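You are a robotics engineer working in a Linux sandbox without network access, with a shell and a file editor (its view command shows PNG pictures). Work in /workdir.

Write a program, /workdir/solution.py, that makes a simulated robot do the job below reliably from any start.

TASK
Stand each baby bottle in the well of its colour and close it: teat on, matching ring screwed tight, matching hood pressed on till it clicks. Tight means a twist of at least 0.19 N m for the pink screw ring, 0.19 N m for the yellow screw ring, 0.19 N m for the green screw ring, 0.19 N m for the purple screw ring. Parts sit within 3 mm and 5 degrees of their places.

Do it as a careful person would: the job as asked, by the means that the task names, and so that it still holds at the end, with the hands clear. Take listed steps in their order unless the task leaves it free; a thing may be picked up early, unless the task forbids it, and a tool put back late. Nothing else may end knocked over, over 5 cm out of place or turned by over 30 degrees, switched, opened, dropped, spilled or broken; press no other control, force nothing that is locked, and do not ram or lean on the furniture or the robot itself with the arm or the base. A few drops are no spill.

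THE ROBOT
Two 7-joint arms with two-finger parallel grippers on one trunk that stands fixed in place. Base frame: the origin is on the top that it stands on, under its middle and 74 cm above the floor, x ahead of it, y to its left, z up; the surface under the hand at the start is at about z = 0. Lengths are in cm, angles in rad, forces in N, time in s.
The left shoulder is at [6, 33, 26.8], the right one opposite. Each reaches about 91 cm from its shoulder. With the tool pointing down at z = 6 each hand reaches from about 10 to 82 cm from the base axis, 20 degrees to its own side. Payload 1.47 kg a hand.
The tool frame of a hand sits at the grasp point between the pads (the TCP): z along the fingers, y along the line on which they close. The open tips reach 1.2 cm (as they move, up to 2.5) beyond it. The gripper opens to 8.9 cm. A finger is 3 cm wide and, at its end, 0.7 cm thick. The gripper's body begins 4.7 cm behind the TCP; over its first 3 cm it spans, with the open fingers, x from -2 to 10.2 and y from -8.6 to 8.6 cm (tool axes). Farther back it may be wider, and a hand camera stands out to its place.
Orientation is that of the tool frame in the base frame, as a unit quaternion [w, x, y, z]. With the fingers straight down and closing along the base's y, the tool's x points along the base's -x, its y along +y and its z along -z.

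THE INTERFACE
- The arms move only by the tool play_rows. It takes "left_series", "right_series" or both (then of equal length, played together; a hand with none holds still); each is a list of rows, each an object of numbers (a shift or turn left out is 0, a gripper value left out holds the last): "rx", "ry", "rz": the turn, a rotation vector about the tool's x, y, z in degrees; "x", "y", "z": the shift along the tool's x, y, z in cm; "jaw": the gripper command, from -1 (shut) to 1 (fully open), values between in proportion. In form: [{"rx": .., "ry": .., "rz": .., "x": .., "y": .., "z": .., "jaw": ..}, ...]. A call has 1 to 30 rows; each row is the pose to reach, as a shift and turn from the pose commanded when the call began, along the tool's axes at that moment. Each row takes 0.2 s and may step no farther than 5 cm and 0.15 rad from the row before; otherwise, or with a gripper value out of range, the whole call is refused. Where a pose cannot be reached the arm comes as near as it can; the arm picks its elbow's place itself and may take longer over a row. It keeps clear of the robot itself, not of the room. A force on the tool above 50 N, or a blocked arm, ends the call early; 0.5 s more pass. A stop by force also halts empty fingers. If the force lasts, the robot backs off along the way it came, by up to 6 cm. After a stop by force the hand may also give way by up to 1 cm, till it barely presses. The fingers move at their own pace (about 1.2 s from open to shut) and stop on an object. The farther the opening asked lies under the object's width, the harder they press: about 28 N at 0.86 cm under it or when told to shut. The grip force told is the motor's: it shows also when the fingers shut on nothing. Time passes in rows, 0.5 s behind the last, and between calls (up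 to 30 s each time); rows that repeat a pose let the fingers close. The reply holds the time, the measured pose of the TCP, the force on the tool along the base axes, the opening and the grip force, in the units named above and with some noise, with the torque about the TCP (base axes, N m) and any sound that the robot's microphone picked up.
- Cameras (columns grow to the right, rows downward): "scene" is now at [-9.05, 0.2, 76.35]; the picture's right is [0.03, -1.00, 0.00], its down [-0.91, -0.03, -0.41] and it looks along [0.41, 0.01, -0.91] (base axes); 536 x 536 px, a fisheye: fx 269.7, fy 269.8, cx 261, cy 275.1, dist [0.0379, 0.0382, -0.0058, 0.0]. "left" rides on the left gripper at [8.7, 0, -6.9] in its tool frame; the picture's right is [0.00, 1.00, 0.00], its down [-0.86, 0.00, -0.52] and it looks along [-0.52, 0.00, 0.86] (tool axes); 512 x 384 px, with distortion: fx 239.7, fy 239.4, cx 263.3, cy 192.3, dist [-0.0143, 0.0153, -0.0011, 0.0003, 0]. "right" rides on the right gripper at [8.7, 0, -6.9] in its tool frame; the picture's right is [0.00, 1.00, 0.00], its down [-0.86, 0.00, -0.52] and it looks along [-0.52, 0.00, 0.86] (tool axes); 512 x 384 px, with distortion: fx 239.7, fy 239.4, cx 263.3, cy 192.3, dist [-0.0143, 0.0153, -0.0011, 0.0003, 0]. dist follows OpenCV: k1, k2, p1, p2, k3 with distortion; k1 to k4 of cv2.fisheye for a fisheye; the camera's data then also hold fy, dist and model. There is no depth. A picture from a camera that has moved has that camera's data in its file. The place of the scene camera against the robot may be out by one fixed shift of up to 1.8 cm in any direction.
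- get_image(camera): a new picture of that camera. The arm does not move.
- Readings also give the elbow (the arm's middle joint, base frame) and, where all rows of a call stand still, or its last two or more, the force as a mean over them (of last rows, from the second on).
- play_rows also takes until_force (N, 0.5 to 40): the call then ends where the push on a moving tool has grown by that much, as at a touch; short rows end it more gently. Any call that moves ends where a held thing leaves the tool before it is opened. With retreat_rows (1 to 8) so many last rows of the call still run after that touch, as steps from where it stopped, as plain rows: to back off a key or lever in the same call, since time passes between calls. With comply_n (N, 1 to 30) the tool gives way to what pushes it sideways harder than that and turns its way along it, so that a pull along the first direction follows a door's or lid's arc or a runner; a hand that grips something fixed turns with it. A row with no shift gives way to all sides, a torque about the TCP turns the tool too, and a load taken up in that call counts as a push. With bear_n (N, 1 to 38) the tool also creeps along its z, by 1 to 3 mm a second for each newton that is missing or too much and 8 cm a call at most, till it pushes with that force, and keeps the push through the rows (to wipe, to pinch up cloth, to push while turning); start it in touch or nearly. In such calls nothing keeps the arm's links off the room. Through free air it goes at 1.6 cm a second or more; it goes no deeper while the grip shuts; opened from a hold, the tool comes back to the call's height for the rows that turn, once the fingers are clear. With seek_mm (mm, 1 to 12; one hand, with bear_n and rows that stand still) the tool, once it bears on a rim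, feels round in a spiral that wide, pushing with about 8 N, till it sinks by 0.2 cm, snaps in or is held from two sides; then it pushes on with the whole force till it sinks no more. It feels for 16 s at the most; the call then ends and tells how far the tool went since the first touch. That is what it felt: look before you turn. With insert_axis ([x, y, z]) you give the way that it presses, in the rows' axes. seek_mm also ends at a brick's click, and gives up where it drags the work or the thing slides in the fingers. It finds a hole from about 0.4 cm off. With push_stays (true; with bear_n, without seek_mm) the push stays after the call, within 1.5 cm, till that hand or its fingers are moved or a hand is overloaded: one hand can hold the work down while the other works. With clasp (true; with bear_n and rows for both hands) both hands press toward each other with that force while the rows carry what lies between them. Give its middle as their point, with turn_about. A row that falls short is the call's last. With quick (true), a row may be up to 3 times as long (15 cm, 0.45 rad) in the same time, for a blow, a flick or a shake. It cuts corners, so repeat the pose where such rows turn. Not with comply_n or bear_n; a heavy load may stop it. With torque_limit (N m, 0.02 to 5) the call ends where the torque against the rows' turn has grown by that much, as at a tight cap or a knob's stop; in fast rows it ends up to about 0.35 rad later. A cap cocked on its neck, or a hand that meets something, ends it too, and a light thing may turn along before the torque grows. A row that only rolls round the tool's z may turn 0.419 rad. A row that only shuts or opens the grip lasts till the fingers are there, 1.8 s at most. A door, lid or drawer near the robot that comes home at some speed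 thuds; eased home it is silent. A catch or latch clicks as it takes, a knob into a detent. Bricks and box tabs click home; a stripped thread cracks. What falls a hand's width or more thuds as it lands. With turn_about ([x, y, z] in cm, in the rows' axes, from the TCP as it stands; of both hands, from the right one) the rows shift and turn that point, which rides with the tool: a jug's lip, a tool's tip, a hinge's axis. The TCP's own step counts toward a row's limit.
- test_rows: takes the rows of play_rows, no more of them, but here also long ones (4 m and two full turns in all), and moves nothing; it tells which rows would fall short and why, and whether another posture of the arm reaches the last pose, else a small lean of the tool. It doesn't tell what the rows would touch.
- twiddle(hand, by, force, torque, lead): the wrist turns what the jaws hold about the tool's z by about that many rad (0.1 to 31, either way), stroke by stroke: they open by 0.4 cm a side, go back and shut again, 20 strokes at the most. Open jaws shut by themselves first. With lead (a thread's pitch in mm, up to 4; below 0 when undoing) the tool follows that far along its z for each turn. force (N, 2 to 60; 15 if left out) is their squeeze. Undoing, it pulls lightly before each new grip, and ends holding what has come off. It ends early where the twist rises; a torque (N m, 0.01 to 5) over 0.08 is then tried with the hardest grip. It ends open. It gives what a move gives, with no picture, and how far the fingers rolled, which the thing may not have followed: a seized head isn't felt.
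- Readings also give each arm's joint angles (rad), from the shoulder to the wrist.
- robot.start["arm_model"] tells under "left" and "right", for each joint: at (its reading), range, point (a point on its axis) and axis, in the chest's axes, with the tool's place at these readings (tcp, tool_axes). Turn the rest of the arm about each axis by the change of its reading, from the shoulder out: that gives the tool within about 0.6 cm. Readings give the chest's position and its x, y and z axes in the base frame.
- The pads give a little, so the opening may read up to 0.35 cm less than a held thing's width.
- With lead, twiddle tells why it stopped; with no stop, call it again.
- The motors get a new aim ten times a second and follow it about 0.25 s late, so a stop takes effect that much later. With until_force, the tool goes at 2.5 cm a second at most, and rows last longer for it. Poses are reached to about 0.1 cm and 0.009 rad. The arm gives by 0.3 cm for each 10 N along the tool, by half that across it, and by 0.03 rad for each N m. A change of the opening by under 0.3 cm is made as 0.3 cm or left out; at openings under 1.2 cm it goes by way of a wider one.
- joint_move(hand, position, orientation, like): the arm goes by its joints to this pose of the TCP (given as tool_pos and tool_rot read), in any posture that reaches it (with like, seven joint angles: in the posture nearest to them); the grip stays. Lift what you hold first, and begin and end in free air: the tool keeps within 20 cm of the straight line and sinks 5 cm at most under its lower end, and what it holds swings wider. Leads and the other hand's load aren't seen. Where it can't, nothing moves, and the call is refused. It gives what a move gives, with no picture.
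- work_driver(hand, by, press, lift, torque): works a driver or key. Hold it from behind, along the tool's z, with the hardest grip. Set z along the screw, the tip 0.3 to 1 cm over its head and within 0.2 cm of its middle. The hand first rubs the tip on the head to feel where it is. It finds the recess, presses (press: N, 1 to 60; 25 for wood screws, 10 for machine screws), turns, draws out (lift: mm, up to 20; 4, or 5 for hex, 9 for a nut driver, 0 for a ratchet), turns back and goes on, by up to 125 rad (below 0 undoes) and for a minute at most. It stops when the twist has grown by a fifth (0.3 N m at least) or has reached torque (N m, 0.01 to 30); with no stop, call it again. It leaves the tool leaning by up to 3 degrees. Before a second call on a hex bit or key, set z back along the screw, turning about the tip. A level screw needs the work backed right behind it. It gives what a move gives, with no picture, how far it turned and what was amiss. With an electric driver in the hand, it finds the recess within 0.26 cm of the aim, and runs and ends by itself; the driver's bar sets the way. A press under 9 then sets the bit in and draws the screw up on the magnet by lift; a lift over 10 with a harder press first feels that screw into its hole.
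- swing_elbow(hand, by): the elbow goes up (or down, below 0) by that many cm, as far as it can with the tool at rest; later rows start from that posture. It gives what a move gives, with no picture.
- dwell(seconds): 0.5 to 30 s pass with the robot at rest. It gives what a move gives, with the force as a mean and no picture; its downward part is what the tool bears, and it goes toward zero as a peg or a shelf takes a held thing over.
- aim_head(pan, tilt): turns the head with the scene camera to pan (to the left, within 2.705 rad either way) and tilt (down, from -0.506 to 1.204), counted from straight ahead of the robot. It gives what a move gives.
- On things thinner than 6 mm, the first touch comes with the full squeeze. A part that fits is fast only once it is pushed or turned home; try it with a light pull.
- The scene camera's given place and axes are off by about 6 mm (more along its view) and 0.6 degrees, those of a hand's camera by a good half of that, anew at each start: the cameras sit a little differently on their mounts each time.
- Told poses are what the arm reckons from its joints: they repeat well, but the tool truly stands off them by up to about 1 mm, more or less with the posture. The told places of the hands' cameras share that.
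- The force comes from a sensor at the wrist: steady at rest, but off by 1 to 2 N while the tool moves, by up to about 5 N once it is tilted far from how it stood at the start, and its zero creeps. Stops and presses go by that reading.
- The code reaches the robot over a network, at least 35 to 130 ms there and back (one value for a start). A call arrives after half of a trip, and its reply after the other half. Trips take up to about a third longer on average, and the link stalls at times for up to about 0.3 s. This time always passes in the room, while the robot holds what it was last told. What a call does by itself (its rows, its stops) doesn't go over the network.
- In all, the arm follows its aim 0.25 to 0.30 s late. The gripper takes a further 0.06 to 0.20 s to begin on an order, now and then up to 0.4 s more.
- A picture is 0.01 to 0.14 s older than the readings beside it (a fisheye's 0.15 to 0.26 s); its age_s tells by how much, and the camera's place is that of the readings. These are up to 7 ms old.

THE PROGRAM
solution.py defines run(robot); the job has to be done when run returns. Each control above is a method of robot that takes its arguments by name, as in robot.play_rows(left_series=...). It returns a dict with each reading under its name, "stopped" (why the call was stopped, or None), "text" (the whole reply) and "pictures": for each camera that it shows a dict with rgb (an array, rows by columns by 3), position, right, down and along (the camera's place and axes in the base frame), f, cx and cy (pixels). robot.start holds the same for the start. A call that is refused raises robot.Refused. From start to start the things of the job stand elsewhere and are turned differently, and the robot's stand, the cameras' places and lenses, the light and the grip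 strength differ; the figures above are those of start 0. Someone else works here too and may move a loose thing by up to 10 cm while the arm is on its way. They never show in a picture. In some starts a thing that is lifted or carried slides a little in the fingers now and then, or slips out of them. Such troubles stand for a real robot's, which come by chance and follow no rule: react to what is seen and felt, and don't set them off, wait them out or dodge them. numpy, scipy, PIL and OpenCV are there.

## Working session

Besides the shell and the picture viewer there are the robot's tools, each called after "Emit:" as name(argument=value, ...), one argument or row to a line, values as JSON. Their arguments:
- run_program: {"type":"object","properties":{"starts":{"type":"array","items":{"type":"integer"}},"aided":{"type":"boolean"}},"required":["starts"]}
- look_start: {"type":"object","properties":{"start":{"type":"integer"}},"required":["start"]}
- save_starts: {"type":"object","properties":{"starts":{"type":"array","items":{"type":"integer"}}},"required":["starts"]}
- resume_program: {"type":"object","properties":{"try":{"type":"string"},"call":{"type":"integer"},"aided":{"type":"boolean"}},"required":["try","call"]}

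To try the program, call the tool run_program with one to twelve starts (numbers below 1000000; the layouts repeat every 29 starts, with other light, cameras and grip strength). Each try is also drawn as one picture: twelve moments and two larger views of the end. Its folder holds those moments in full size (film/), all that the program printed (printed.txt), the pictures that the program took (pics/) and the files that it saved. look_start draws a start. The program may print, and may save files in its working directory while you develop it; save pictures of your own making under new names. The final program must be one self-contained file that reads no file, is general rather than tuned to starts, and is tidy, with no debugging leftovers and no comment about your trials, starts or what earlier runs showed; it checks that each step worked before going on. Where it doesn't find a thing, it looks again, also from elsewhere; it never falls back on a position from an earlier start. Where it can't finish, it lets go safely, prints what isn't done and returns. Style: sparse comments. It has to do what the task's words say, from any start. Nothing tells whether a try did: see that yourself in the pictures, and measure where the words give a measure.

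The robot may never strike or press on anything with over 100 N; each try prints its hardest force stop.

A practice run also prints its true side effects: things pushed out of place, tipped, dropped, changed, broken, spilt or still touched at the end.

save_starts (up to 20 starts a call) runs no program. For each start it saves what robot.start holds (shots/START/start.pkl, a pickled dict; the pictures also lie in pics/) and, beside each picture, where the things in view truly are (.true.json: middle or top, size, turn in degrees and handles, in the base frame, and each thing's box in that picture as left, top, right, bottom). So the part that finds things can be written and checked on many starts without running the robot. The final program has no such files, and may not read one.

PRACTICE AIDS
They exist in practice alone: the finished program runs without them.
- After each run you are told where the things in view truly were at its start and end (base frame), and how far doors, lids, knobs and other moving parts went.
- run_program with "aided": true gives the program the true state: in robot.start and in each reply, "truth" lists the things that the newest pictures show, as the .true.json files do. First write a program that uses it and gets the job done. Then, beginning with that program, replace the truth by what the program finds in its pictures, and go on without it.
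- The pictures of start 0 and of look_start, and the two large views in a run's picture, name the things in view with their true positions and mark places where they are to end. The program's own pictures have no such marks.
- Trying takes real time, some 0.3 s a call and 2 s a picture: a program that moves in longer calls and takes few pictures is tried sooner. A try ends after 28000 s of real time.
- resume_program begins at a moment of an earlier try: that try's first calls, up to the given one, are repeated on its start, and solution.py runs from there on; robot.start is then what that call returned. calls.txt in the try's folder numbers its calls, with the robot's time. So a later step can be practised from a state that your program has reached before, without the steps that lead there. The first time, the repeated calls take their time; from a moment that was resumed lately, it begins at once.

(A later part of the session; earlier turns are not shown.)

```bash
cd /workdir && cat src/7_work.py
```

```text
    # ------------------------------------------------------------ keeping track of the parts

    def locate(self, view, part, half=1.5):
        """Where the part stands, if the view shows it within `half` of where it was."""
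        feet = grid(part.foot, half, 0.25 if half < 2 else 0.5)
        for other in self.room.parts:
            if other is not part and not other.home and tone(other.colour) == tone(part.colour):
                feet = feet[np.linalg.norm(feet - other.spot, axis=1) > 3.5]
        for score, start, _ in search([view], part.kind, part.colour, feet[self.room.rack_distance(feet) > 1.5]):
            foot, _, quality = refit([view], part.kind, part.colour, start, UP)
            debug("locate", part, half, "score", score, "quality", quality, foot)
            if quality > 0.5 and score > (0.05 if half < 2 else 0.25):
                return foot, UP
        return None

    def reconsider(self, view, part):
        """How a part that may have fallen lies, with one more view of it; None if it has gone."""
        score, share = match(view, part.kind, part.colour, grid(part.foot, 0.75, 0.25), part.axis)
        debug("reconsider", part, score.max(), share.min())
        if share.min() < 0.7:
            return part.foot, part.axis
        if score.max() < 0.4:
            return None
        part.views += (view,)
        pose = how_it_lies(part.views, part.kind, part.colour, part.foot, part.axis)
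        foot, axis, quality = refit([view], part.kind, part.colour, *pose)
        debug("  now", pose, foot, axis, quality)
        return (foot, axis) if quality > 0.6 and axis @ pose[1] > 0.97 else pose

    def look_from_aside(self, arm):
        """A more slanted view, from higher up and farther towards the camera's side."""
        back, shape = arm.aim, hand_shape(arm.width) @ arm.frame.T
        for shift in (10, 6, 0):
            place = np.r_[back[:2], HOVER + 2] + shift * np.cross(UP, arm.frame[:, 1])
            poses = dense([(spot, arm.frame) for spot in (back, np.r_[back[:2], place[2]], place)], 3.0)
            if min(self.room.distance(place + shape).min(), robot_distance(place + shape, self.arms).min()) > 2:
                if arm.can_follow(poses) and arm.follow(poses):
                    break
        view = arm.look()
        arm.move(np.r_[back[:2], arm.aim[2]])
        return view

    def follow_part(self, arm, part):
        """Looks at the part and its neighbours; True if they are all still about as they were."""
        view, still = arm.look(), True
        for other in self.room.parts:
            if other is not part and not other.home and not other.views and np.linalg.norm(other.spot - part.spot) < 24:
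                score, _ = match(view, other.kind, other.colour, grid(other.foot, 0.6, 0.3))
                pose = self.locate(view, other, 12.0) if score.max() < 0.4 else None
                if pose and np.linalg.norm(pose[0] - other.foot) > 1.5:
                    debug("NEIGHBOUR MOVED", other, other.foot, pose)
                    (other.foot, other.axis), still = pose, False
        pose = self.reconsider(view, part) if part.views else self.locate(view, part) or self.locate(view, part, 13.0)
        if not pose and not part.views:
            debug("ASIDE")
            view = self.look_from_aside(arm)
            pose = self.locate(view, part) or self.locate(view, part, 13.0)
        if not pose:
            self.room.parts.remove(part)
            raise Setback(f"the {part} is not where it was")
        spot, axis = part.spot, part.axis
        part.foot, part.axis = pose
        return still and np.linalg.norm(part.spot - spot) < 1.0 and part.axis @ axis > 0.97

    def inspect(self, view, resting=False):
        """Finds how the part lies in the hand, also where it has slid."""
        grasp = self.grasp
        arm, pose = grasp.arm, grasp.pose
        across, pinch = arm.frame[:, 1], arm.place + arm.frame[:, 2] * 1.5
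        ahead = np.cross(UP, across)
        squash = np.eye(3) - np.outer(across, across) * max(1 - arm.width / SOFT.get(pose.kind, 1.0), 0)
        if resting:
            shifts, pivots = [0.3 * ahead, 0.05 * across], ()
        elif pose.kind == "bottle":
            shifts, pivots = [0.2 * ahead, 0.05 * across, 0.4 * UP], 0.06 * across
        else:
            shifts, pivots = [0.1 * ahead, 0.05 * across, 0.2 * UP], 0.03 * across

        def fitted(down=0.0, forward=0.0, angle=0.0):
            spin, slide = turn(across * angle), ahead * forward - UP * down
            return fit([view], pose.kind, pose.colour, pinch + spin @ (pose.foot - pinch) + slide, spin @ pose.axis,
                       shifts, pivots, pinch + slide, squash, clear_foot=True)

        foot, axis, quality = fitted()
        if quality < 0.6 and not resting:
            slid = [fitted(down, forward, angle) for down in (0, 0.7, 1.4)
                    for forward, angle in ((0, 0), (0.7, 0), (-0.7, 0), (0, 0.15), (0, -0.15))]
            best = max(slid, key=lambda result: result[2])
            debug("slid?", quality, best)
            foot, axis, quality = best if best[2] > max(quality + 0.15, 0.65) else (foot, axis, quality)
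        debug("in hand", pose, "quality", quality, "shift", (foot - pose.foot) @ arm.frame, "pivot",
              np.degrees(np.cross(pose.axis, axis) @ across), "foot", foot)
        if quality > 0.35:
            grasp.foot, grasp.axis = (foot - arm.place) @ arm.frame, axis @ arm.frame

    def sight_seat(self, arm, view, colour):
        """Corrects the place of the well, or of the bottle or teat that stands there."""
        count = len(self.stack(colour))
        for kind in ("well",) if count == 0 else ("bottle", "teat") if count == 2 else ("bottle",):
            start = self.seat(arm, kind, colour) if count else arm.wells[colour]
            foot, _, quality = fit([view], kind, None if kind == "teat" else colour, start, UP, 0.1 * LEVEL)
            debug("seat", kind, colour, "quality", quality, "shift", foot - start, foot)
            if quality > (0.55 if kind == "teat" else 0.35) and np.linalg.norm((foot - arm.wells[colour])[:2]) < 0.6:
                self.play[colour] = (foot - arm.wells[colour]) * [1, 1, 0]

    def confirm(self, arm, part):
        """Makes sure that the part, now let go, stands in its place."""
        for look in (arm.look, lambda: self.look_from_aside(arm)):
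            view = look()
            self.sight_seat(arm, view, part.home)
            part.foot = np.r_[self.seat(arm, part.kind, part.home)[:2], part.foot[2]]
            foot, axis, quality = fit([view], part.kind, part.colour, part.foot, UP, 0.2 * LEVEL, 0.1 * LEVEL)
            debug("check", (foot, axis, quality))
            if quality > 0.3 and axis[2] > 0.95:
                return
        self.room.parts.remove(part)
        raise Setback(f"the {part} is not in its place")

    # ------------------------------------------------------------ picking up and setting down

    def stack(self, colour):
        return [part for part in self.room.parts if part.home == colour]

    def seat(self, arm, kind, colour):
        return np.r_[(arm.wells[colour] + self.play[colour])[:2], GRIPS[kind].rests_at]

    def choices(self, part, colour=None, room=None):
        """(cost, stance) to pick the part up with, counting how well it suits setting it on that bottle, if any."""
        grip, rated, room = GRIPS[part.kind], [], room or self.room
        holds = {lean: hold_point(part.kind, lean) for lean in np.radians(grip.leans)}
        for arm in self.arms:
            if not part.upright:
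                rated += righting_stances(arm, self.arms, room, part)
                continue
            picks = stances_round(arm, self.arms, room, part.foot, holds, grip.opening, HOVER, [part])
            picks = [pick for pick in picks if not (colour and pick.fold)]
            best = {pick.lean: 0.0 for pick in picks}
            if colour and picks:
                puts = stances_round(arm, self.arms, room, self.seat(arm, part.kind, colour),
                                     {lean: holds[lean] for lean in best}, grip.opening, HOVER + 3, self.stack(colour))
                best = {put.lean: put.cost for put in puts[::-1]}
            rated += [(pick.cost + best[pick.lean], pick) for pick in picks if pick.lean in best]
        return sorted(rated, key=lambda entry: entry[0])

    def pick(self, part, colour=None):
        """Takes the part; False if no stance will do."""
        grip, bound_for = GRIPS[part.kind], [self.room.wells[colour]] if colour else []
        for _ in range(4):
            stance = self.enter_any([stance for _, stance in self.choices(part, colour)], grip.opening, bound_for)
            if stance is None:
                return False
            arm, offset, axis = stance.arm, stance.place - part.waist, part.axis
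            debug("pick", part, part.axis, arm.side, "lean", np.degrees(stance.lean), "fold", stance.fold, "cost", stance.cost)
            for height in (part.shell()[:, 2].max() - stance.place[2] + 4.0, 0.0):
                if not self.follow_part(arm, part):
                    debug("MOVED", part)
                    break
                spin = turn(UP * np.cross(axis, part.axis)[2])
                place = part.waist + spin @ offset
                arm.settle(np.r_[place[:2], arm.aim[2]], spin @ stance.frame)
                if arm.lower(place + UP * height, 6):
                    debug("TOUCHED", part)
                    break
            else:
                arm.set_jaws(grip.closing)
                self.grasp = Grasp(arm, part, (part.foot - arm.place) @ arm.frame * [1, 0, 1],
                                   unit(part.axis @ arm.frame * [1, 0, 1]))
                if self.grasp.holds:
                    self.inspect(arm.look(), resting=True)
                    self.room.parts.remove(part)
                    return True
                debug("MISSED", part, arm.width)
                self.grasp = None
                arm.set_jaws(grip.opening)
            arm.rise(HOVER)
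        raise Setback(f"the {part} could not be picked up")

    def carry_path(self, arm, goal, load):
        """The clear ways to the stance's hover pose, lowest first."""
        shares = np.linspace(0, 1, 21)[:, None]
        curve, frames, _, _ = arm.chain.forward(arm.joints + shares * (goal.joints - arm.joints))
        yaws = np.unwrap(bearing(frames[..., 1]))
        spin = wrap(bearing(goal.frame[:, 1]) - bearing(arm.frame[:, 1]))
        spin += 2 * np.pi * np.round((yaws[-1] - yaws[0] - spin) / (2 * np.pi))
        frames = turn(shares * spin * UP) @ arm.frame
        straight = arm.place + shares * (goal.above - arm.place)
        shape = np.r_[hand_shape(arm.width), load]
        for height in goal.above[2] + np.array([0, 3, 6, 9, 14, 22]):
            for blend in (0, 0.5, 1):
                path = np.c_[(straight + blend * (curve - straight))[:, :2], np.full(len(shares), height)]
                radius = np.linalg.norm((path - arm.chain.base)[:, :2], axis=1)
                points = path[:, None] + shape @ frames.swapaxes(1, 2)
                fixed = robot_distance(points, self.arms).min(1)
                if (radius.min() > min(24, radius[0] - 1, radius[-1] - 1) and self.room.distance(points).min() > 0.9
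                        and fixed.min() > min(2, fixed[0] - 0.3, fixed[-1] - 0.3)):
                    yield path, frames

    def carry(self, seat, height, between=()):
        """Takes the held part to this height over the seat; False if there is no way."""
        grasp = self.grasp
        arm, load = grasp.arm, Part(grasp.part.kind, None, grasp.foot, grasp.axis).shell()
        goals = stances_round(arm, self.arms, self.room, seat, {grasp.lean: grasp.foot}, GRIPS[grasp.part.kind].opening,
                              height - (arm.frame @ grasp.foot)[2], between)
        goals.sort(key=lambda goal: goal.cost + 0.4 * np.abs(goal.joints - arm.joints)[[2, 4, 6]].sum())
        for goal in varied(goals, 8):
            for path, frames in islice(self.carry_path(arm, goal, load), 2):
                poses = dense([(arm.place, arm.frame)] + list(zip(path, frames)) + [(goal.above, goal.frame)], 3.0)
                if arm.can_follow(poses + descent(goal) + [(np.r_[goal.place[:2], HOVER + 2], goal.frame)]):
                    debug("carry at", path[0, 2], "goal cost", goal.cost)
                    if not arm.follow(poses) or not grasp.holds:
                        raise Setback(f"the {grasp.part} did not get there: {arm.stopped}")
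                    return True
        return False

    def release(self, foot=None, home=None):
        """Lets go; without a foot the part has to be looked for again."""
        arm, part = self.grasp.arm, self.grasp.part
        if foot is not None:
            part.foot, part.axis, part.home, part.views = foot, UP, home, ()
            self.room.parts.append(part)
        self.grasp = None
        arm.set_jaws(GRIPS[part.kind].opening)
        arm.rise(HOVER + 2)

    def free_spots(self, near):
        """Places on the table that are clear and easy for both arms, nearest first."""
        spots = grid(np.array([34.0, 0, 0]), (24, 50), 2.0)
        gaps = self.room.distance(spots + UP * 2)
        cost = np.linalg.norm(spots - near, axis=1) / 25 + 8 * ramp(gaps, 13, 5) ** 2 + 100 * (gaps < 5)
        cost += 6 * ramp(robot_distance(spots, self.arms), 20, 8)
        cost += 3 * ramp(np.max([np.linalg.norm(spots - arm.chain.base, axis=1) for arm in self.arms], 0), 58, 75)
        for _ in range(6):
            spot = spots[cost.argmin()]
            cost[np.linalg.norm(spots - spot, axis=1) < 10] = np.inf
            yield spot

    def set_aside(self):
        """Stands the held part on a free place on the table."""
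        grasp = self.grasp
        if not grasp.part.upright:
            return self.stand_up()
        spot = next((spot for spot in self.free_spots(grasp.pose.spot) if self.carry(spot, 4.0)), None)
        if spot is None:
            raise Setback(f"there is no place for the {grasp.part}")
        self.inspect(grasp.arm.look())
        grasp.arm.settle(*grasp.upright_at(spot + UP * 1.5))
        grasp.arm.lower(grasp.upright_at(spot - UP * 0.4)[0], 4, 0.25)
        debug("aside", grasp.part, grasp.pose.foot)
        self.release(spot)

    def stand_up(self):
        """Turns a fallen part as far upright as the hand can and puts it down on a free place."""
        grasp = self.grasp
        arm, kind = grasp.arm, grasp.part.kind
        ways = set_downs(kind, grasp.foot, grasp.axis, grasp.part.headlong)
        costs, holds = {lean: cost for cost, lean, _ in ways}, {lean: point for _, lean, point in ways}
        puts = [put for spot in islice(self.free_spots(grasp.pose.spot), 4)
                for put in stances_round(arm, self.arms, self.room, spot, holds, GRIPS[kind].opening, HOVER)]
        put = self.enter_any(sorted(puts, key=lambda put: put.cost + costs[put.lean]), None)
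        if put is None or not grasp.holds:
            raise Setback(f"the {grasp.part} could not be stood up")
        debug("stand up", grasp.part, "lean", np.degrees(put.lean), "of", np.degrees(grasp.lean), "cost", put.cost, costs[put.lean], put.place)
        arm.move(put.place + UP * 4)
        arm.lower(put.place - UP * 0.3, 4, 0.25)
        self.release()
        self.survey()

    def insert(self, colour):
        """Lowers the part into its place; it is let go only once it has gone all the way down."""
        grasp = self.grasp
        arm, part, grip, lean = grasp.arm, grasp.part, GRIPS[grasp.part.kind], grasp.lean
        for attempt in range(6):
            view = arm.look()
            self.inspect(view)
            if abs(grasp.lean - lean) > 0.25:
                raise Setback(f"the {part} has turned in the fingers")
            self.sight_seat(arm, view.without(grasp.pose.shell()), colour)
            seat = self.seat(arm, part.kind, colour) + level(2.4 * attempt) * 0.06 * max(attempt - 1, 0)
            arm.settle(*grasp.upright_at(np.r_[seat[:2], grip.aims_at]))
            arm.clicked = False
            arm.lower(grasp.upright_at(seat - UP * 0.5)[0], grip.push, 0.25)
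            debug("put", part, bool(arm.stopped), "high", grasp.pose.foot[2] - seat[2], "off", grasp.pose.foot - seat, arm.force)
            if part.kind == "ring" and grip.leeway < grasp.pose.foot[2] - seat[2] < 1.2:
                arm.bear(6, seek_mm=3, insert_axis=(-UP @ arm.frame).tolist())
                debug("sought", grasp.pose.foot - seat, arm.force, arm.stopped)
            if not grasp.holds:
                raise Setback(f"the {part} slipped out")
            if grasp.pose.foot[2] - seat[2] < grip.leeway:
                break
            arm.move(grasp.upright_at(np.r_[seat[:2], grip.aims_at])[0])
        else:
            raise Setback(f"the {part} does not go into its place")
        if part.kind == "hood" and not arm.clicked:
            arm.push(24)
            debug("hood", grasp.pose.foot, bool(arm.stopped), arm.clicked, arm.force)
        part.fast, deep = part.kind in ("bottle", "teat"), grasp.pose.foot[2] < 12.8
        self.release(seat, colour)
        part.fast |= part.kind == "hood" and deep and arm.clicked
        self.confirm(arm, part)

    def loose(self, colour, kind):
        parts = [part for part in self.room.parts if part.kind == kind and part.colour in (None, colour) and not part.home]
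        if not parts:
            raise Setback(f"no {kind} was found")
        towards = self.room.wells[colour] - self.room.wells[COLOURS[-1]]
        return max(parts, key=lambda part: (part.upright, part.spot @ towards))

    def bring(self, colour, kind):
        """Takes a part to its place, by way of a free place on the table where one move will not do."""
        part = None
        for _ in range(5):
            part = part if part in self.room.parts else self.loose(colour, kind)
            if self.pick(part, colour):
                seat = self.seat(self.grasp.arm, kind, colour)
                if part.upright and self.carry(seat, GRIPS[kind].passes_at, self.stack(colour)):
                    return self.insert(colour)
            elif not self.pick(part):
                raise Setback(f"the {part} is out of reach")
            debug("RELAY", part)
            self.set_aside()
        raise Setback(f"there is no way to take the {part} to its place")

    def clear_corners(self):
        """Moves out the parts that would be hard to get at once the bottles stand in the rack."""
        for part in [part for part in self.room.parts if part.kind != "bottle"]:
            later = Room([other for other in self.room.parts if other.kind != "bottle"], self.room.wells, self.room.card)
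            later.parts += [Part(kind, None, np.r_[well[:2], GRIPS[kind].rests_at], home=colour)
                            for kind in ("bottle", "hood") for colour, well in self.room.wells.items()]
            if part in self.room.parts and robot_distance(part.spot, self.arms) < 14:
                costs = [min([cost for cost, _ in self.choices(part, room=room)] + [99]) for room in (self.room, later)]
                debug("corner", part, part.foot, costs)
                if costs[1] > max(11, costs[0] + 3) and self.pick(part):
                    self.set_aside()

    # ------------------------------------------------------------ closing a bottle

    def over_bottle(self, colour, height, width):
        return [stance for arm in self.arms for stance in
                stances_round(arm, self.arms, self.room, np.r_[self.seat(arm, "ring", colour)[:2], height],
                              {0.0: np.zeros(3)}, width, HOVER + 1, self.stack(colour))]

    def strokes(self, colour):
        """(stance, angle) for each unbroken range through which a wrist can roll over the bottle, best first."""
        runs = []
        for stance in sorted(self.over_bottle(colour, 14.0, 7.0), key=lambda s: (s.arm.side, s.fold, s.roll)):
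            last = runs[-1][-1] if runs else None
            if last and last.arm is stance.arm and last.fold == stance.fold and stance.roll - last.roll < 0.25:
                runs[-1].append(stance)
            else:
                runs.append([stance])
        spans = [run[skip:skip + count] for run in runs for count in (31, 16, 8) for skip in range(0, len(run), count // 4 + 1)]
        spans = sorted((run for run in spans if len(run) > 6), key=lambda run: np.mean([s.cost for s in run]) + 90 / len(run))
        return [(run[0], run[-1].roll - run[0].roll) for run in spans]

    def screw(self, colour):
        """Runs the ring down, then tightens it by its narrow top under a firm push that keeps the bottle from turning."""
        for stance, span in self.strokes(colour)[:12]:
            rolled = [(stance.place, stance.frame @ turn(UP * angle)) for angle in np.linspace(0, span, 6)[1:]]
            if self.enter(stance, 7.0, rolled):
                break
        else:
            raise Setback("no hand gets at the ring")
        arm, ring = stance.arm, self.stack(colour)[-1]
        debug("screw", arm.side, "fold", stance.fold, "span", span, "cost", stance.cost)
        self.sight_seat(arm, arm.look(), colour)
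        spot = self.seat(arm, "ring", colour) * [1, 1, 0]

        def rolled_from(frame):
            return (turn_of(frame.T @ arm.frame)[2] + 0.3) % (2 * np.pi) - 0.3

        def take(height, closing):
            """Rolls back to the start of a stroke and grips the ring; gives the opening."""
            angle = rolled_from(stance.frame)
            arm.settle(spot + UP * height, stance.frame @ turn(UP * angle))
            arm.roll(-angle, 0.4, then=closing)
            return arm.width

        def twist(angle, step, push, limit):
            """Turns the ring under a push and lets go; gives whether the torque stopped it and how far it went."""
            before = arm.frame
            arm.roll(angle, step, bear_n=push, torque_limit=float(np.clip(limit - arm.torque[2], 0.2, 0.6)))
            stopped, went = "torque" in (arm.stopped or ""), rolled_from(before)
            debug("  turned", went, stopped, arm.place - spot, arm.force, arm.torque, arm.width)
            if push > 20 and not arm.stopped:
                arm.bear(2.0)
            arm.set_jaws(7.0)
            return stopped, went

        turned, needed, stops = 0.0, 11.3, 0
        for _ in range(20):
            if turned < needed - 0.1:
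                if not 5.1 < take(14.3 - min(0.05 * turned, 0.5), 4.0) < 5.9:
                    raise Setback("the ring is not on the bottle")
                stopped, went = twist((needed - turned) / np.ceil((needed - turned) / span), 0.3, 11, 0.3)
                turned = needed if stopped else turned + went
            elif take(15.0, 3.6) > 5.1:
                debug("WIDTH", arm.width)
                arm.set_jaws(7.0)
                needed += 3.5
            else:
                arm.bear(37)
                debug("  pressed", arm.width, arm.place - spot, arm.force, arm.torque)
                stopped, went = twist(min(span, 1.6), 0.06, 37, 0.36)
                stops += stopped
                if stops >= 2 and stopped and went < 0.4:
                    break
        else:
            raise Setback("the ring does not get tight")
        ring.foot, ring.fast = spot + UP * 11.3, True
        arm.rise(HOVER + 2)
        self.confirm(arm, ring)

    def press(self, colour):
        """Presses the hood on with the shut fingertips; if it sits askew, the jaws set it straight, each way in turn."""
        hood = self.stack(colour)[-1]
        for height, width, line in ((19.0, 0.0, 0 * UP), (17.0, 7.0, level(0)), (17.0, 7.0, level(np.pi / 2))):
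            choices = self.over_bottle(colour, height, width)
            stance = self.enter_any(sorted(choices, key=lambda s: s.cost - 6 * abs(s.frame[:, 1] @ line)), width)
            if stance is None:
                continue
            arm = stance.arm
            arm.set_jaws(width)
            self.sight_seat(arm, arm.look(), colour)
            spot = self.seat(arm, "hood", colour) * [1, 1, 0]
            arm.settle(spot + UP * arm.aim[2], stance.frame)
            arm.clicked = False
            arm.lower(spot + UP * height, 3, 0.25)
            debug("hood touch", arm.place, arm.force, arm.clicked)
            arm.set_jaws(0.0)
            arm.push(28)
            debug("hood press", arm.place, arm.force, arm.clicked, arm.width)
            arm.set_jaws(width)
            arm.rise(HOVER + 3)
            if arm.clicked:
                hood.fast = True
                return self.confirm(arm, hood)
        raise Setback("the hood does not click")

    # ------------------------------------------------------------ the whole job

    def free_hands(self):
        """Puts down what is held, gently where it is if there is no better place, and lifts the hands clear."""
        if self.grasp and self.grasp.holds:
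            with suppress(*self.troubles):
                self.set_aside()
        if self.grasp and self.grasp.holds:
            with suppress(*self.troubles):
                arm = self.grasp.arm
                arm.lower(arm.place - UP * self.grasp.pose.shell()[:, 2].min(), 4)
        self.grasp = None
        for arm in self.arms:
            if arm.parked is None:
                with suppress(*self.troubles):
                    arm.set_jaws(7.0)
                    self.withdraw(arm)

    def attempt(self, action, *args):
        """Does one step; if it goes wrong, frees the hands and finds out where everything is now."""
        try:
            action(*args)
            return True
        except self.troubles as trouble:
            print("Setback:", trouble)
            debug("SETBACK", trouble, _tb.format_exc() if not isinstance(trouble, Setback) else "")
        self.free_hands()
        with suppress(*self.troubles):
            self.survey()
        return False

    def progress(self, colour):
        return sum(part.fast for part in self.stack(colour))

    def advance(self, colour):
        done = self.progress(colour)
        kind = list(GRIPS)[done]
        debug("=====", colour, kind)
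        if len(self.stack(colour)) == done:
            self.bring(colour, kind)
        elif kind == "ring":
            self.screw(colour)
        else:
            self.press(colour)

    def work(self):
        self.prepare()
        self.attempt(self.clear_corners) or self.attempt(self.clear_corners)
        setbacks = dict.fromkeys(COLOURS, 0)
        for patience in (3, 6):
            for goal in range(1, len(GRIPS) + 1):
                for colour in COLOURS:
                    while self.progress(colour) < goal and setbacks[colour] < patience:
                        setbacks[colour] += not self.attempt(self.advance, colour)


def run(robot):
    job = Job(robot)
    try:
        job.work()
    except job.troubles as trouble:
        print("Giving up:", trouble)
    job.free_hands()
    for colour in COLOURS:
        left = ["bottle in its well", "teat on", "ring screwed tight", "hood clicked on"][job.progress(colour):]
        print(f"{colour}: " + ("not done: " + ", ".join(left) if left else "done"))
```

```bash
cd /workdir && cat src/3_space.py src/4_arm.py
```

```text
# ---------------------------------------------------------------- what is in the way

@dataclass(eq=False)
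class Part:
    kind: str
    colour: str | None
    foot: np.ndarray
    axis: np.ndarray = field(default_factory=UP.copy)
    home: str | None = None  # the colour of the well that it stands in or over
    fast: bool = False       # nothing more has to be done to it there
    views: tuple = ()        # for a part that may have fallen over, the views that tell how it lies

    def __str__(self):
        return f"{self.colour} {self.kind}" if self.colour else self.kind

    @property
    def upright(self):
        return self.axis[2] > 0.9

    @property
    def headlong(self):
        return self.axis[2] < -0.9

    @property
    def waist(self):
        return self.foot + self.axis * WAIST[self.kind]

    @property
    def spot(self):
        return self.waist * [1, 1, 0]

    @property
    def height(self):
        return PROFILES[self.kind][:, 1].max()

    def distance(self, points):
        offset = points - self.foot
        along = offset @ self.axis
        across = np.sqrt(np.abs(np.einsum("...i,...i", offset, offset) - along ** 2))
        corners = PROFILES[self.kind]
        widest = corners[:, 0].argmax()
        radius = np.interp(along, corners[widest:, 1], corners[widest:, 0])
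        return outside(across - radius, np.abs(along - self.height / 2) - self.height / 2)

    def shell(self):
        """Points round the part."""
        side = unit(np.cross(self.axis, [0.3, 0.5, 0.2]))
        ring = np.array([turn(self.axis * a) @ side for a in np.arange(12) * np.pi / 6])
        return np.concatenate([self.foot + self.axis * h + ring * r for r, h in PROFILES[self.kind]])


def outside(*gaps):
    """Distance to a solid, from the distances to its pairs of faces."""
    return np.sqrt(sum(np.maximum(gap, 0) ** 2 for gap in gaps)) + np.minimum(reduce(np.maximum, gaps), 0)


def post_distance(points, centre, radius, top):
    return outside(np.hypot(points[..., 0] - centre[0], points[..., 1] - centre[1]) - radius, points[..., 2] - top)


def hand_shape(width):
    """Points on the hand and wrist in the tool frame."""
    return np.concatenate([*finger_shapes(width),
                           box((-2.4, 3.0), (-5, 5), (-4.3, -8), 2.5), box((-3.8, 3.8), (-5, 5), (-10, -15), 2.5),
                           box((-6.0, -3.0), (-2.6, 2.6), (-7.8, -11.6)), box((7.4, 11.3), (-1.6, 1.6), (-6, -9.8)),
                           box((4.0, 7.0), (-1.6, 1.6), (-9, -13), 2.0),
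                           circle(12) * 4.5 - UP * 18, circle(12) * 4.5 - UP * 22])


@dataclass
class Room:
    """The things on the table, as far as they have been seen."""
    parts: list = field(default_factory=list)
    wells: dict = field(default_factory=dict)
    card: tuple | None = None

    def distance(self, points, ignore=()):
        far = max([68.0] + [part.foot[0] + 7 for part in self.parts])
        gaps = [far - points[..., 0]]
        low, high = points.reshape(-1, 3).min(0) - 6, points.reshape(-1, 3).max(0) + 6
        for part in self.parts:
            ends = np.array([part.foot, part.foot + part.axis * part.height])
            if part not in ignore and (ends.max(0) > low).all() and (ends.min(0) < high).all():
                gaps.append(part.distance(points))
        if self.wells:
            gaps.append(self.rack_distance(points))
        if self.card:
            foot, yaw = self.card
            deep, wide = np.abs((points - foot) @ level(yaw)), np.abs((points - foot) @ level(yaw + np.pi / 2))
            slope = unit(np.array([CARD[2], CARD[0] / 2]))
            gaps.append(outside(wide - CARD[1] / 2, (deep - CARD[0] / 2) * slope[0] + points[..., 2] * slope[1],
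                                points[..., 2] - CARD[2]) - 0.7)
        return reduce(np.minimum, gaps)

    def rack_distance(self, points):
        wells = np.array(list(self.wells.values()))
        middle = wells.mean(0)
        along = np.linalg.svd(wells - middle)[2][0]
        offset = points - middle
        lengthwise, across = np.abs(offset @ along), np.abs(offset @ np.cross(UP, along))
        return np.minimum(outside(lengthwise - 2 * WELL_PITCH - 0.1, across - WELL_PITCH / 2, points[..., 2] - RACK_TOP),
                          outside(lengthwise - 2 * WELL_PITCH - 2.2, across - 1.5, points[..., 2] - 2.0))


class Chain:
    """An arm's kinematics, for many postures at once."""

    # Joints 2 to 6 to start from. The first fold keeps joint 3; the others keep joint 5 and reach close to the base.
    FOLDS = np.array([(-0.3, 0, 2.3, 0, 1.2), (-0.3, -0.8, 2.8, 2.6, -0.4), (-0.3, 0.8, 2.8, -2.6, -0.4)])

    def __init__(self, model, chest):
        self.at, self.limits = np.array(model["at"]), np.array(model["range"])
        self.points, self.axes = np.array(model["point"]) + chest, unit(np.array(model["axis"]))
        self.tcp = np.array(model["tcp"]) + chest
        self.tool = Rotation.from_matrix(np.array(model["tool_axes"]).T).as_matrix()
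        self.base = self.points[0] * [1, 1, 0]

    def forward(self, joints):
        spins = turn((self.axes * (joints - self.at)[..., None]).reshape(-1, 3)).reshape(-1, 7, 3, 3)
        frame, shift, points, axes = np.eye(3)[None].repeat(len(joints), 0), 0, [], []
        for point, axis, spin in zip(self.points, self.axes, spins.swapaxes(0, 1)):
            points.append(frame @ point + shift)
            axes.append(frame @ axis)
            frame = frame @ spin
            shift = points[-1] - frame @ point
        return frame @ self.tcp + shift, frame @ self.tool, np.stack(points, 1), np.stack(axes, 1)

    def heading(self, places):
        return bearing(places - self.base)

    def solve(self, places, frames, folds, joints=None):
        """Joints for each pose and fold, and whether they reach it."""
        free = np.arange(7) != np.where(folds == 0, 2, 4)[:, None]
        if joints is None:
            joints = np.zeros((len(places), 7))
            joints[:, 0] = self.heading(places) * self.axes[0, 2] - self.FOLDS[folds, 1]
            joints[:, 1:6] = self.FOLDS[folds]
            _, tool, _, axes = self.forward(joints)
            joints[:, 6] = np.arctan2(dot(np.cross(tool[..., 0], frames[..., 0]), axes[:, 6]),
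                                      dot(tool[..., 0], frames[..., 0]))[:, 0]
        low, high = self.limits.T + [[0.08], [-0.08]]
        for _ in range(16):
            tcp, tool, points, axes = self.forward(joints)
            error = np.c_[(places - tcp) / 30, np.cross(tool, frames, axis=1).sum(2) / 2]
            slopes = np.concatenate([np.cross(axes, tcp[:, None] - points) / 30, axes], 2) * free[..., None]
            step = (slopes @ np.linalg.solve(slopes.swapaxes(1, 2) @ slopes + 3e-4 * np.eye(6), error[..., None]))[..., 0]
            joints = joints + step / np.maximum(1, np.abs(step).max(1, keepdims=True) / 0.3)
            joints = np.c_[np.clip(joints[:, :6], low[:6], high[:6]), wrap(joints[:, 6])]
        return joints, (np.linalg.norm(error, axis=1) < 0.005) & (np.abs(joints[:, 6]) < high[6] - 0.1)

    def links(self, joints):
        """Points along the middle of the upper arm, the forearm and the wrist."""
        points = self.forward(joints)[2]
        shares = np.linspace(0, 1, 6)[:, None]
        return [points[:, a, None] + shares * (points[:, b] - points[:, a])[:, None] for a, b in ((1, 3), (3, 5), (5, 6))]


# ---------------------------------------------------------------- one arm

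class Setback(Exception):
    """A step did not go as it should."""


class Short(Setback):
    """An arm could not get where it was sent."""


def jaw(width):
    return {} if width is None else {"jaw": float(np.clip(2 * width / FULL_OPEN - 1, -1, 1))}


class Arm:
    def __init__(self, robot, side):
        self.robot, self.side = robot, side
        self.chain = Chain(robot.start["arm_model"][side], np.array(robot.start["chest position"]))
        self.outward = np.sign(self.chain.base[1])
        self.mount, self.gains = np.zeros(7), white_gains([robot.start["pictures"][side]])
        self.wells, self.parked, self.clicked, self.dead_ends = {}, None, False, []
        self.read(robot.start)
        self.aim = self.place

    def read(self, reply):
        def value(name):
            return np.array(reply[f"{self.side}_{name}"], float)

        self.place, self.frame = value("tool_pos"), Rotation.from_quat(np.roll(value("tool_rot"), -1)).as_matrix()
        self.joints, self.force, self.torque = value("joint angles"), value("ft_force"), value("torque")
        self.width, self.squeeze = float(value("grip_width")), float(value("grip_force"))
        lines = reply.get("text", "").splitlines()
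        self.stopped, self.short = reply.get("stopped"), any("out of reach" in line for line in lines)
        self.clicked |= any(line.startswith("heard") and ("snap" in line or "click" in line) for line in lines)

    def look(self):
        picture = self.robot.get_image(camera=self.side)["pictures"][self.side]
        return View(picture, (self.place, self.frame), self.width, self.gains, self.mount)

    def rows(self, poses, width=None):
        rows, last = [], np.zeros(3)
        for place, frame in poses:
            spin = turn_of(self.frame.T @ frame)
            last = min(spin, spin - 2 * np.pi * unit(spin), key=lambda option: np.linalg.norm(option - last))
            values = np.r_[(place - self.aim) @ self.frame, np.degrees(last)]
            rows.append(dict(zip(("x", "y", "z", "rx", "ry", "rz"), values.tolist()), **jaw(width)))
        return rows

    def play(self, rows, **options):
        """Rows count from the pose last commanded, which the hand only comes near; `aim` keeps track of it."""
        aim = self.aim + self.frame @ [rows[-1].get(name, 0.0) for name in "xyz"]
        self.read(self.robot.play_rows(**{f"{self.side}_series": rows}, **options))
        plain = not self.stopped and np.linalg.norm(aim - self.place) < 0.25
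        self.aim = self.place + 0.6 * plain * (aim - self.place)

    def line(self, place, frame, step):
        spin = turn_of(self.frame.T @ frame)
        count = int(max(np.linalg.norm(place - self.aim) / step, np.linalg.norm(spin) / 0.13)) + 1
        return [(self.aim + (place - self.aim) * s, self.frame @ turn(spin * s))
                for s in np.arange(1, count + 1) / count]

    def follow(self, poses, width=None, **options):
        """Plays the poses; False if the hand was stopped on the way."""
        while poses:
            count = 1
            while count < min(len(poses), 30) and np.linalg.norm(turn_of(self.frame.T @ poses[count][1])) < 2.9:
                count += 1
            self.play(self.rows(poses[:count], width), **options)
            if self.stopped:
                return False
            place, frame = poses[count - 1]
            gap = max(np.linalg.norm(place - self.place), 10 * np.linalg.norm(turn_of(self.frame.T @ frame)))
            if gap > (0.4 if self.short else 2.5):
                self.dead_ends.append((self.place, self.frame))
                raise Short(f"the {self.side} hand fell short")
            poses = poses[count:]
        return True

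    def can_follow(self, poses):
        rows = self.rows(poses[::-1][::len(poses) // 30 + 1][::-1])
        reply = self.robot.test_rows(**{f"{self.side}_series": rows})
        debug("test", reply["text"][:300])
        return not reply.get(f"{self.side} hand would fall short")

    def move(self, place, frame=None, width=None, step=3.0):
        """A straight move that has to get there."""
        frame = self.frame if frame is None else frame
        if not self.follow(self.line(place, frame, step), width):
            raise Setback(f"the {self.side} hand was stopped: {self.stopped}")

    def settle(self, place, frame):
        """Moves, then takes out what error is left."""
        for tolerance in (0.04, 0.12, 0.15):
            if np.linalg.norm(place - self.aim) < tolerance and np.linalg.norm(turn_of(self.frame.T @ frame)) < 0.01:
                return
            self.move(place, frame)

    def rise(self, height):
        if self.place[2] < height - 0.3:
            self.move(np.r_[self.aim[:2], height])

    def lower(self, place, force, step=0.5):
        """Goes down to the place; True if it touched something."""
        return not self.follow(self.line(place, self.frame, step), until_force=force)

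    def push(self, force):
        """Presses straight down; the rows lead inward as the arm gives outward under the load."""
        inward = unit((self.chain.base - self.place) * [1, 1, 0])
        self.lower(self.place + force / 13 * (0.17 * inward - UP), force, 0.1)

    def set_jaws(self, width):
        self.play(self.rows([(self.aim, self.frame)] * 2, width))

    def aloft(self, heading):
        return self.chain.base + 48 * level(heading) + UP * 44, pointing_down(heading)

    def swing(self, place, frame, fold=0, joints=None):
        joints, _ = self.chain.solve(place[None], frame[None], np.array([fold]), joints)
        orientation = np.roll(Rotation.from_matrix(frame).as_quat(), 1)
        self.read(self.robot.joint_move(hand=self.side, position=place.tolist(), orientation=orientation.tolist(),
                                        like=joints[0].tolist()))
        self.aim = self.place
        if self.stopped:
            raise Setback(f"the {self.side} arm was stopped: {self.stopped}")

    def sweep(self, place, frame, fold=0, joints=None):
        """Swings round the base; in quarter turns if it can't be done at once."""
        start, end = self.chain.heading(self.place), self.chain.heading(place)
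        try:
            self.swing(place, frame, fold, joints)
        except self.robot.Refused as refusal:
            debug("refused", refusal)
            for heading in np.linspace(start, end, max(int(abs(end - start) / 1.5), 1) + 2)[1:-1]:
                self.swing(*self.aloft(heading))
            self.swing(place, frame, fold, joints)

    def roll(self, angle, step, then=None, **options):
        """Rolls about the tool's z and then, if asked, shuts the jaws to a width."""
        count = max(int(np.ceil(abs(angle) / step)), 1)
        rows = [{"rz": float(np.degrees(angle) * (i + 1) / count)} for i in range(count)]
        self.play((rows + rows[-1:] + [dict(rows[-1], **jaw(then))] * (1 + (then is not None)))[:30], **options)

    def bear(self, force, **options):
        self.play([{"z": 0.0}] * 6, bear_n=force, **options)
```

```bash
cd /workdir && cat src/5_plan.py src/6_job.py
```

```text
# ---------------------------------------------------------------- choosing how to hold the hand

@dataclass(frozen=True)
class Grip:
    tips: float       # height of the fingertips above the foot
    opening: float
    closing: float
    held: tuple       # the opening read while the part is held
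    passes_at: float  # height that the foot keeps on the way to its place
    aims_at: float    # its height for the last look
    rests_at: float   # its height when it has been set down there
    leeway: float     # how much higher it may come to rest
    push: float
    leans: tuple


LEANS = (0, 8, -8, 16, -16, 22, -24, 27, -32, -40)
GRIPS = {
    "bottle": Grip(7.0, 7.2, 0.0, (4.7, 5.7), 6.0, 4.4, WELL_FLOOR, 0.8, 9.0, (0, 8, -8, 16, -16, 22, 28, 35)),
    "teat": Grip(0.9, 5.8, 2.4, (2.45, 4.4), 14.0, 13.1, 11.9, 0.13, 2.5, LEANS),
    "ring": Grip(0.3, 7.0, 0.0, (5.1, 5.9), 17.5, 17.0, 11.85, 0.3, 4.0, LEANS),
    "hood": Grip(1.9, 7.0, 0.0, (4.4, 5.9), 17.5, 17.0, 13.0, 0.3, 4.0, LEANS),
}
HOVER = 21.0


def hold_point(kind, lean):
    """Where an upright part's foot lies in the tool frame, so that the pads' low corner keeps its height."""
    grip = GRIPS[kind]
    crossing = np.array([1.3 * lean, 0, reach(np.mean(grip.held))])
    height = grip.tips + (1.5 - abs(crossing[0])) * abs(np.sin(lean))
    return crossing - height * UP @ pointing_down(0, lean)


@dataclass
class Stance:
    arm: Arm
    place: np.ndarray
    frame: np.ndarray
    lean: float
    fold: int
    cost: float
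    above: np.ndarray
    joints: np.ndarray

    @property
    def roll(self):
        """The last joint's angle, counted about the tool's z."""
        return self.joints[6] * np.sign(self.arm.chain.axes[6] @ self.arm.chain.tool[:, 2])


@dataclass
class Grasp:
    """A part in a hand, with its foot and axis in the tool frame."""
    arm: Arm
    part: Part
    foot: np.ndarray
    axis: np.ndarray

    @property
    def lean(self):
        """The hand's lean at which the part is upright."""
        return np.arctan2(-self.axis[0], -self.axis[2])

    @property
    def holds(self):
        narrow, wide = GRIPS[self.part.kind].held
        return narrow < self.arm.width < wide

    @property
    def pose(self):
        return Part(self.part.kind, self.part.colour, self.arm.place + self.arm.frame @ self.foot, self.arm.frame @ self.axis)

    def upright_at(self, foot):
        """The hand's pose that stands the part there."""
        across = self.arm.frame[:, 1]
        frame = pointing_down(np.arctan2(across[0], -across[1]), self.lean)
        return foot - frame @ self.foot, frame


def robot_distance(points, arms):
    """Distance to the robot's fixed parts: the arms' bases and the camera's pole."""
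    gaps = [post_distance(points, np.zeros(2), 5.5, 7.0), post_distance(points, np.zeros(2), 4.0, 80.0)]
    gaps += [post_distance(points, arm.chain.base, 6.4, 33.0) for arm in arms]
    return reduce(np.minimum, gaps)


def nearness(gap, tight, roomy):
    """A cost that is nothing at a roomy gap, 6 at a tight one and barred below it."""
    return np.where(gap < tight, np.inf, 6 * ramp(gap, roomy, tight) ** 2)


def stances(arm, arms, room, places, frames, leans, width, hover, between=()):
    """Which poses the arm can come down to from the hover height, cheapest first.

    The parts `between` the fingers only have to keep clear of the rest of the hand.
    """
    shape = hand_shape(width)
    hands = places[:, None] + shape @ frames.swapaxes(1, 2)
    cost = nearness(room.distance(hands, between).min(1), 0.2, 2.0) + nearness(hands[..., 2].min(1), 0.1, 0.2)
    cost += nearness(robot_distance(hands, arms).min(1), -0.3, 2.0) + np.abs(leans) / 0.2
    other = next(other for other in arms if other is not arm)
    cost += 4 * ramp(post_distance(hands, other.chain.base, 6.4, 45).min(1), 11, 4)
    for part in between:
        cost += nearness(part.distance(hands[:, shape[:, 2] < -4]).min(1), 0.2, 0.8)
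    index = np.argsort(cost)[:min(np.isfinite(cost).sum(), 150)]
    if not len(index):
        return []
    index, folds = (a.ravel() for a in np.meshgrid(index, range(len(Chain.FOLDS))))
    places, frames = places[index], frames[index]
    above = np.c_[places[:, :2], np.maximum(places[:, 2] + 3, hover)]
    joints, reached = arm.chain.solve(places, frames, folds)
    joints_above, reached_above = arm.chain.solve(above, frames, folds, joints)
    cost = cost[index] + 4.0 * (folds > 0) + ramp(np.abs(joints[:, 6]), 1.8, 3.0) + ramp(joints[:, 3], 2.9, 3.1)
    cost += ((np.linalg.norm(places - arm.chain.base, axis=1) - 40) / 30) ** 2 + 0.3 * (arm.parked is not None)
    cost[~(reached & reached_above) | (np.abs(joints_above - joints).max(1) > 2)] = np.inf
    for place, frame in arm.dead_ends:
        cost += 6 * (np.linalg.norm((places - place)[:, :2], axis=1) < 8) * (np.linalg.norm(frames - frame, axis=(1, 2)) < 1.2)
    for posture, tcp in ((joints, places), (joints_above, above)):
        upper, fore, wrist = arm.chain.links(posture)
        limbs = np.concatenate([upper[:, 3:], fore, wrist], 1)
        cost += nearness(np.minimum(robot_distance(limbs, arms), room.distance(limbs)).min(1) - 4.5, -1.0, 2.0) / 2
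        cost += ramp(post_distance(limbs, other.chain.base, 0, 45).min(1), 24, 12) / 2
        gap = np.linalg.norm(((upper - tcp[:, None]) @ frames)[:, :, None] - shape[::7], axis=-1).min((1, 2))
        cost += nearness(gap - 6.0, -0.5, 2.0) / 2
    return [Stance(arm, places[i], frames[i], leans[index[i]], folds[i], cost[i], above[i], joints_above[i])
            for i in np.argsort(cost) if np.isfinite(cost[i])]


def stances_round(arm, arms, room, foot, holds, width, hover, between=()):
    """Stances at any yaw round a foot; holds maps each lean to where the foot lies in the tool frame."""
    yaws, leans = (a.ravel() for a in np.meshgrid(np.radians(np.arange(0, 360, 10)), list(holds)))
    frames = np.array([pointing_down(yaw, lean) for yaw, lean in zip(yaws, leans)])
    places = foot - np.array([frame @ holds[lean] for frame, lean in zip(frames, leans)])
    return stances(arm, arms, room, places, frames, leans, width, hover, between)


def set_downs(kind, foot, axis, headlong):
    """The best ways to put down a fallen part that lies so in the tool frame.

    Each is (cost, lean, the point on the table under the part, in the tool frame). A part that is left a little
    askew comes upright by itself, also from a short way above the table. A hood on its head is first laid on its side.
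    """
    part, hand, ways = Part(kind, None, foot, axis), hand_shape(GRIPS[kind].opening), []
    shell, aim = part.shell(), np.radians(85) * (headlong and kind == "hood")
    for lean in np.radians(range(-84, 61, 2)):
        up = UP @ pointing_down(0, lean)
        floor = min((shell @ up).min(), (hand @ up).min() - 0.6)
        gap, askew = (shell @ up).min() - floor, abs(np.arccos(np.clip(axis @ up, -1, 1)) - aim)
        if gap < (0.1 if kind == "bottle" else 3.2):
            cost = 20 * max(askew - (0.04 if kind == "bottle" or aim else 0.2), 0) + 0.5 * gap + 3 * ramp(-lean, 1.0, 1.5)
            ways.append((cost, lean, part.waist + up * (floor - part.waist @ up)))
    return sorted(ways, key=lambda way: way[0] + abs(way[1]) / 0.2)[:6]


def righting_stances(arm, arms, room, part):
    """(cost, stance) to take a fallen part so that a turn about the line of the fingers stands it up."""
    grip, rated = GRIPS[part.kind], []
    for lean in np.radians(range(-61, 40, 7)):
        ahead = np.clip(lean, -1, 1)
        depth = (part.waist[2] - 0.3 - (1.5 - abs(ahead)) * abs(np.sin(lean))) / np.cos(lean)
        pinch = np.array([ahead, 0, reach(grip.opening - 1.8) - min(depth, 1.4)])
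        for yaws in [np.radians(range(0, 360, 15))] if part.headlong else bearing(part.axis) + np.array([[0], [np.pi]]):
            frames = np.array([pointing_down(yaw, lean) for yaw in yaws])
            places = part.waist - frames @ pinch
            ways = set_downs(part.kind, (part.foot - places[0]) @ frames[0], part.axis @ frames[0], part.headlong)
            for cost, put_lean, _ in ways[:1]:
                picks = stances(arm, arms, room, places, frames, 0 * yaws + lean, grip.opening, HOVER, [part])
                rated += [(pick.cost + cost + abs(put_lean) / 0.2, pick) for pick in picks]
    return rated


def varied(choices, count):
    """The first few stances that differ clearly from each other."""
    kept = []
    for stance in choices:
        if all(stance.arm is not k.arm or stance.fold != k.fold or np.linalg.norm(stance.frame - k.frame) > 0.13 * len(kept) ** 0.5
               for k in kept):
            kept.append(stance)
            if len(kept) == count:
                break
    return kept


def descent(stance):
    return [(place, stance.frame) for place in np.linspace(stance.above, stance.place, 6)[1:]]


def dense(poses, step):
    """The way through the poses in rows of at most this step."""
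    places, frames = np.array([p for p, _ in poses]), Rotation.from_matrix([f for _, f in poses])
    lengths = np.maximum(np.linalg.norm(np.diff(places, axis=0), axis=1) / step, (frames[:-1].inv() * frames[1:]).magnitude() / 0.12)
    marks = np.r_[0, np.cumsum(lengths + 1e-6)]
    at = np.linspace(0, marks[-1], int(marks[-1]) + 2)[1:]
    return list(zip(np.array([np.interp(at, marks, c) for c in places.T]).T, Slerp(marks, frames)(at).as_matrix()))


# ---------------------------------------------------------------- the job

SWING_HEIGHT = 34.0
OUTLOOKS = [((-65, -5, 55), 36), ((-35, 25, 85), 28), ((-50, -10, 30, 70), 52)]
TABLE = (np.array([31.0, 0.0, 0.0]), (37, 88))


class Job:
    def __init__(self, robot):
        self.robot, self.room = robot, Room()
        self.arms = [Arm(robot, side) for side in ("left", "right")]
        self.play = {colour: np.zeros(3) for colour in COLOURS}
        self.grasp, self.surveys = None, 0
        self.troubles = (Setback, robot.Refused, ValueError)

    # ------------------------------------------------------------ getting about

    def other(self, arm):
        return self.arms[arm is self.arms[0]]

    def swing(self, arm, place, frame, fold=0, joints=None, busy_at=()):
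        """Takes the hand, high above everything, to a pose at least as high."""
        self.withdraw(arm)
        self.park(self.other(arm), place, *busy_at)
        arm.parked = None
        arm.sweep(place, frame, fold, joints)

    def gate(self, arm, place):
        """The high place from which the hand comes down to another."""
        spots = grid(np.r_[place[:2], SWING_HEIGHT], 30, 1.0)
        own, other = (np.linalg.norm((spots - a.chain.base)[:, :2], axis=1) for a in (arm, self.other(arm)))
        fitting = (own > 26) & (own < 60) & (other > 26) & (np.hypot(spots[:, 0], spots[:, 1]) > 20) & (spots[:, 0] > 6)
        return spots[np.argmin(np.linalg.norm(spots - place, axis=1) + 100 * ~fitting)]

    def withdraw(self, arm):
        if arm.place[2] < SWING_HEIGHT - 2:
            with suppress(Short):
                arm.rise(HOVER)
                arm.move(self.gate(arm, arm.place), step=4.5)
            with suppress(Short):
                arm.rise(SWING_HEIGHT - 2)

    def park(self, arm, *places):
        """Turns the arm away from where the other hand is to work."""
        busy_at = min(places, key=lambda place: np.linalg.norm((place - arm.chain.base)[:2]))
        near = np.linalg.norm((busy_at - arm.chain.base)[:2]) < 34
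        away = (arm.outward * arm.chain.heading(2 * arm.chain.base - busy_at)) % (2 * np.pi)
        heading = arm.outward * (np.clip(away, 1.3, 2.85) if near else 1.5)
        if arm.parked is None or near and abs(arm.parked - heading) > 0.2:
            self.withdraw(arm)
            arm.sweep(*arm.aloft(heading))
            arm.parked = heading

    def enter(self, stance, width, onward=(), bound_for=()):
        """Brings the empty hand to the stance's hover height; False if the arm cannot go down and onward from there."""
        arm = stance.arm
        try:
            self.swing(arm, self.gate(arm, stance.place), stance.frame, stance.fold, stance.joints[None],
                       (stance.place, *bound_for))
        except self.robot.Refused as refusal:
            debug("refused", refusal)
            return False
        if not arm.can_follow(arm.line(stance.above, stance.frame, 4.0) + descent(stance) + list(onward)):
            return False
        arm.move(stance.above, stance.frame, width, step=4.0)
        return True

    def enter_any(self, choices, width, bound_for=()):
        return next((stance for stance in varied(choices, 12) if self.enter(stance, width, (), bound_for)), None)

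    # ------------------------------------------------------------ looking round

    def overview(self, arm, headings, radius=36.0):
        views = []
        for heading in np.radians(headings) * arm.outward:
            frame = pointing_down(heading, np.radians(-31))
            self.swing(arm, arm.chain.base + (radius - 3.9) * level(heading) + UP * 37.6, frame)
            views.append(arm.look())
        return views

    def find_wells(self, views):
        feet = grid(TABLE[0] + UP * RACK_TOP, TABLE[1], 0.5)
        found = {colour: search(views, "well", colour, feet) for colour in COLOURS}
        if not all(found.values()):
            return {}
        wells = {colour: hits[0][1] for colour, hits in found.items()}
        gaps = sorted(np.linalg.norm(a - b) for a in wells.values() for b in wells.values())[4::2]
        return wells if np.abs(np.array(gaps) - np.array([1, 1, 1, 2, 2, 3]) * WELL_PITCH).max() < 2.5 else {}

    def calibrate(self, arm):
        wells = np.array(list(self.room.wells.values()))
        out = (wells.mean(0) - arm.chain.base) * [1, 1, 0]
        spot = arm.chain.base + unit(out) * np.clip(np.linalg.norm(out), 26, 48)
        self.swing(arm, spot + UP * SWING_HEIGHT, pointing_down(arm.chain.heading(spot) - 2.3))
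        views = []
        for degrees, height in ((-135, 20), (-45, 29), (45, 20), (135, 29), (90, 24), (0, 20), (-90, 24)):
            frame = pointing_down(arm.chain.heading(spot) + np.radians(degrees))
            if not arm.can_follow(arm.line(spot + UP * height, frame, 3.0)):
                continue
            arm.move(spot + UP * height, frame)
            views.append(arm.look())
            result = calibrate(views, self.room.wells) if len(views) >= 4 else None
            if result:
                arm.mount, arm.wells = result
                return views
        raise Setback(f"the {arm.side} camera does not show the rack clearly")

    def missing(self):
        wanted = [(kind, None if kind == "teat" else colour) for kind in GRIPS for colour in COLOURS]
        for part in self.room.parts:
            wanted.remove((part.kind, part.colour))
        return wanted

    def find_parts(self, views, upset, least):
        spots, hits, wanted = grid(*TABLE, 0.5), [], self.missing()
        spots = spots[(self.room.rack_distance(spots) > 1.5) & (robot_distance(spots, self.arms) > 1.0)]
        if self.room.card:
            spots = spots[Room(card=self.room.card).distance(spots) > 0]
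        views = [view.without(*(part.shell() for part in self.room.parts)) for view in views]
        for kind, colour in dict.fromkeys(wanted):
            count = 2 + wanted.count((kind, colour))
            poses = search(views, kind, colour, spots, count=count)
            poses += search_fallen(views, kind, colour, spots, count) if upset else []
            hits += [(score, Part(kind, colour, foot, axis)) for score, foot, axis in poses if score > least]
        for score, part in sorted(hits, key=lambda hit: -hit[0]):
            apart = all(np.linalg.norm(part.spot - other.spot) > 3.8 for other in self.room.parts)
            if apart and (part.kind, part.colour) in self.missing():
                if upset:
                    part.foot, part.axis = how_it_lies(views, part.kind, part.colour, part.foot, part.axis)
                    part.views = tuple(views)
                self.room.parts.append(part)
                debug("found", part, part.foot, part.axis, score)
            else:
                debug("  rejected", part, part.foot, part.axis, score)
        debug("missing", self.missing())

    def survey(self, views=()):
        """Finds out where the loose parts are, looking from more places as long as one is missing."""
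        views, earlier, upset = list(views), self.room.parts, self.surveys > 0
        for rest in (2, 1, 0):
            if upset or rest < 2:
                for arm in sorted(self.arms, key=lambda arm: arm.parked is not None):
                    views += self.overview(arm, *OUTLOOKS[(self.surveys // 2 + 2 - rest) % 3])
            self.room.parts = [part for part in earlier if part.home or not part.views and
                               evidence(views, part.kind, part.colour, grid(part.foot, 0.5, 0.25)).max() > 0.05]
            self.find_parts(views, upset, 0.15 * rest)
            if not self.missing():
                break
        self.surveys += 1

    def prepare(self):
        for arm in self.arms:
            arm.move(np.r_[arm.place[:2], SWING_HEIGHT + 2], width=FULL_OPEN)
        views = {arm: [] for arm in self.arms}
        for headings, radius in OUTLOOKS:
            for arm, order in zip(self.arms, (1, -1)):
                views[arm] += self.overview(arm, headings[::order], radius)
            self.room.wells = self.find_wells(sum(views.values(), []))
            if self.room.wells:
                break
        else:
            raise Setback("the rack was not found")
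        for arm in self.arms[::-1]:
            views[arm] += self.calibrate(arm)
            for view in views[arm]:
                view.set_mount(arm.mount)
                view.mask_hand()
        self.room.wells = {colour: np.mean([arm.wells[colour] for arm in self.arms], 0) for colour in COLOURS}
        views = sum(views.values(), [])
        self.room.card = find_card(views)
        self.survey(views)
```

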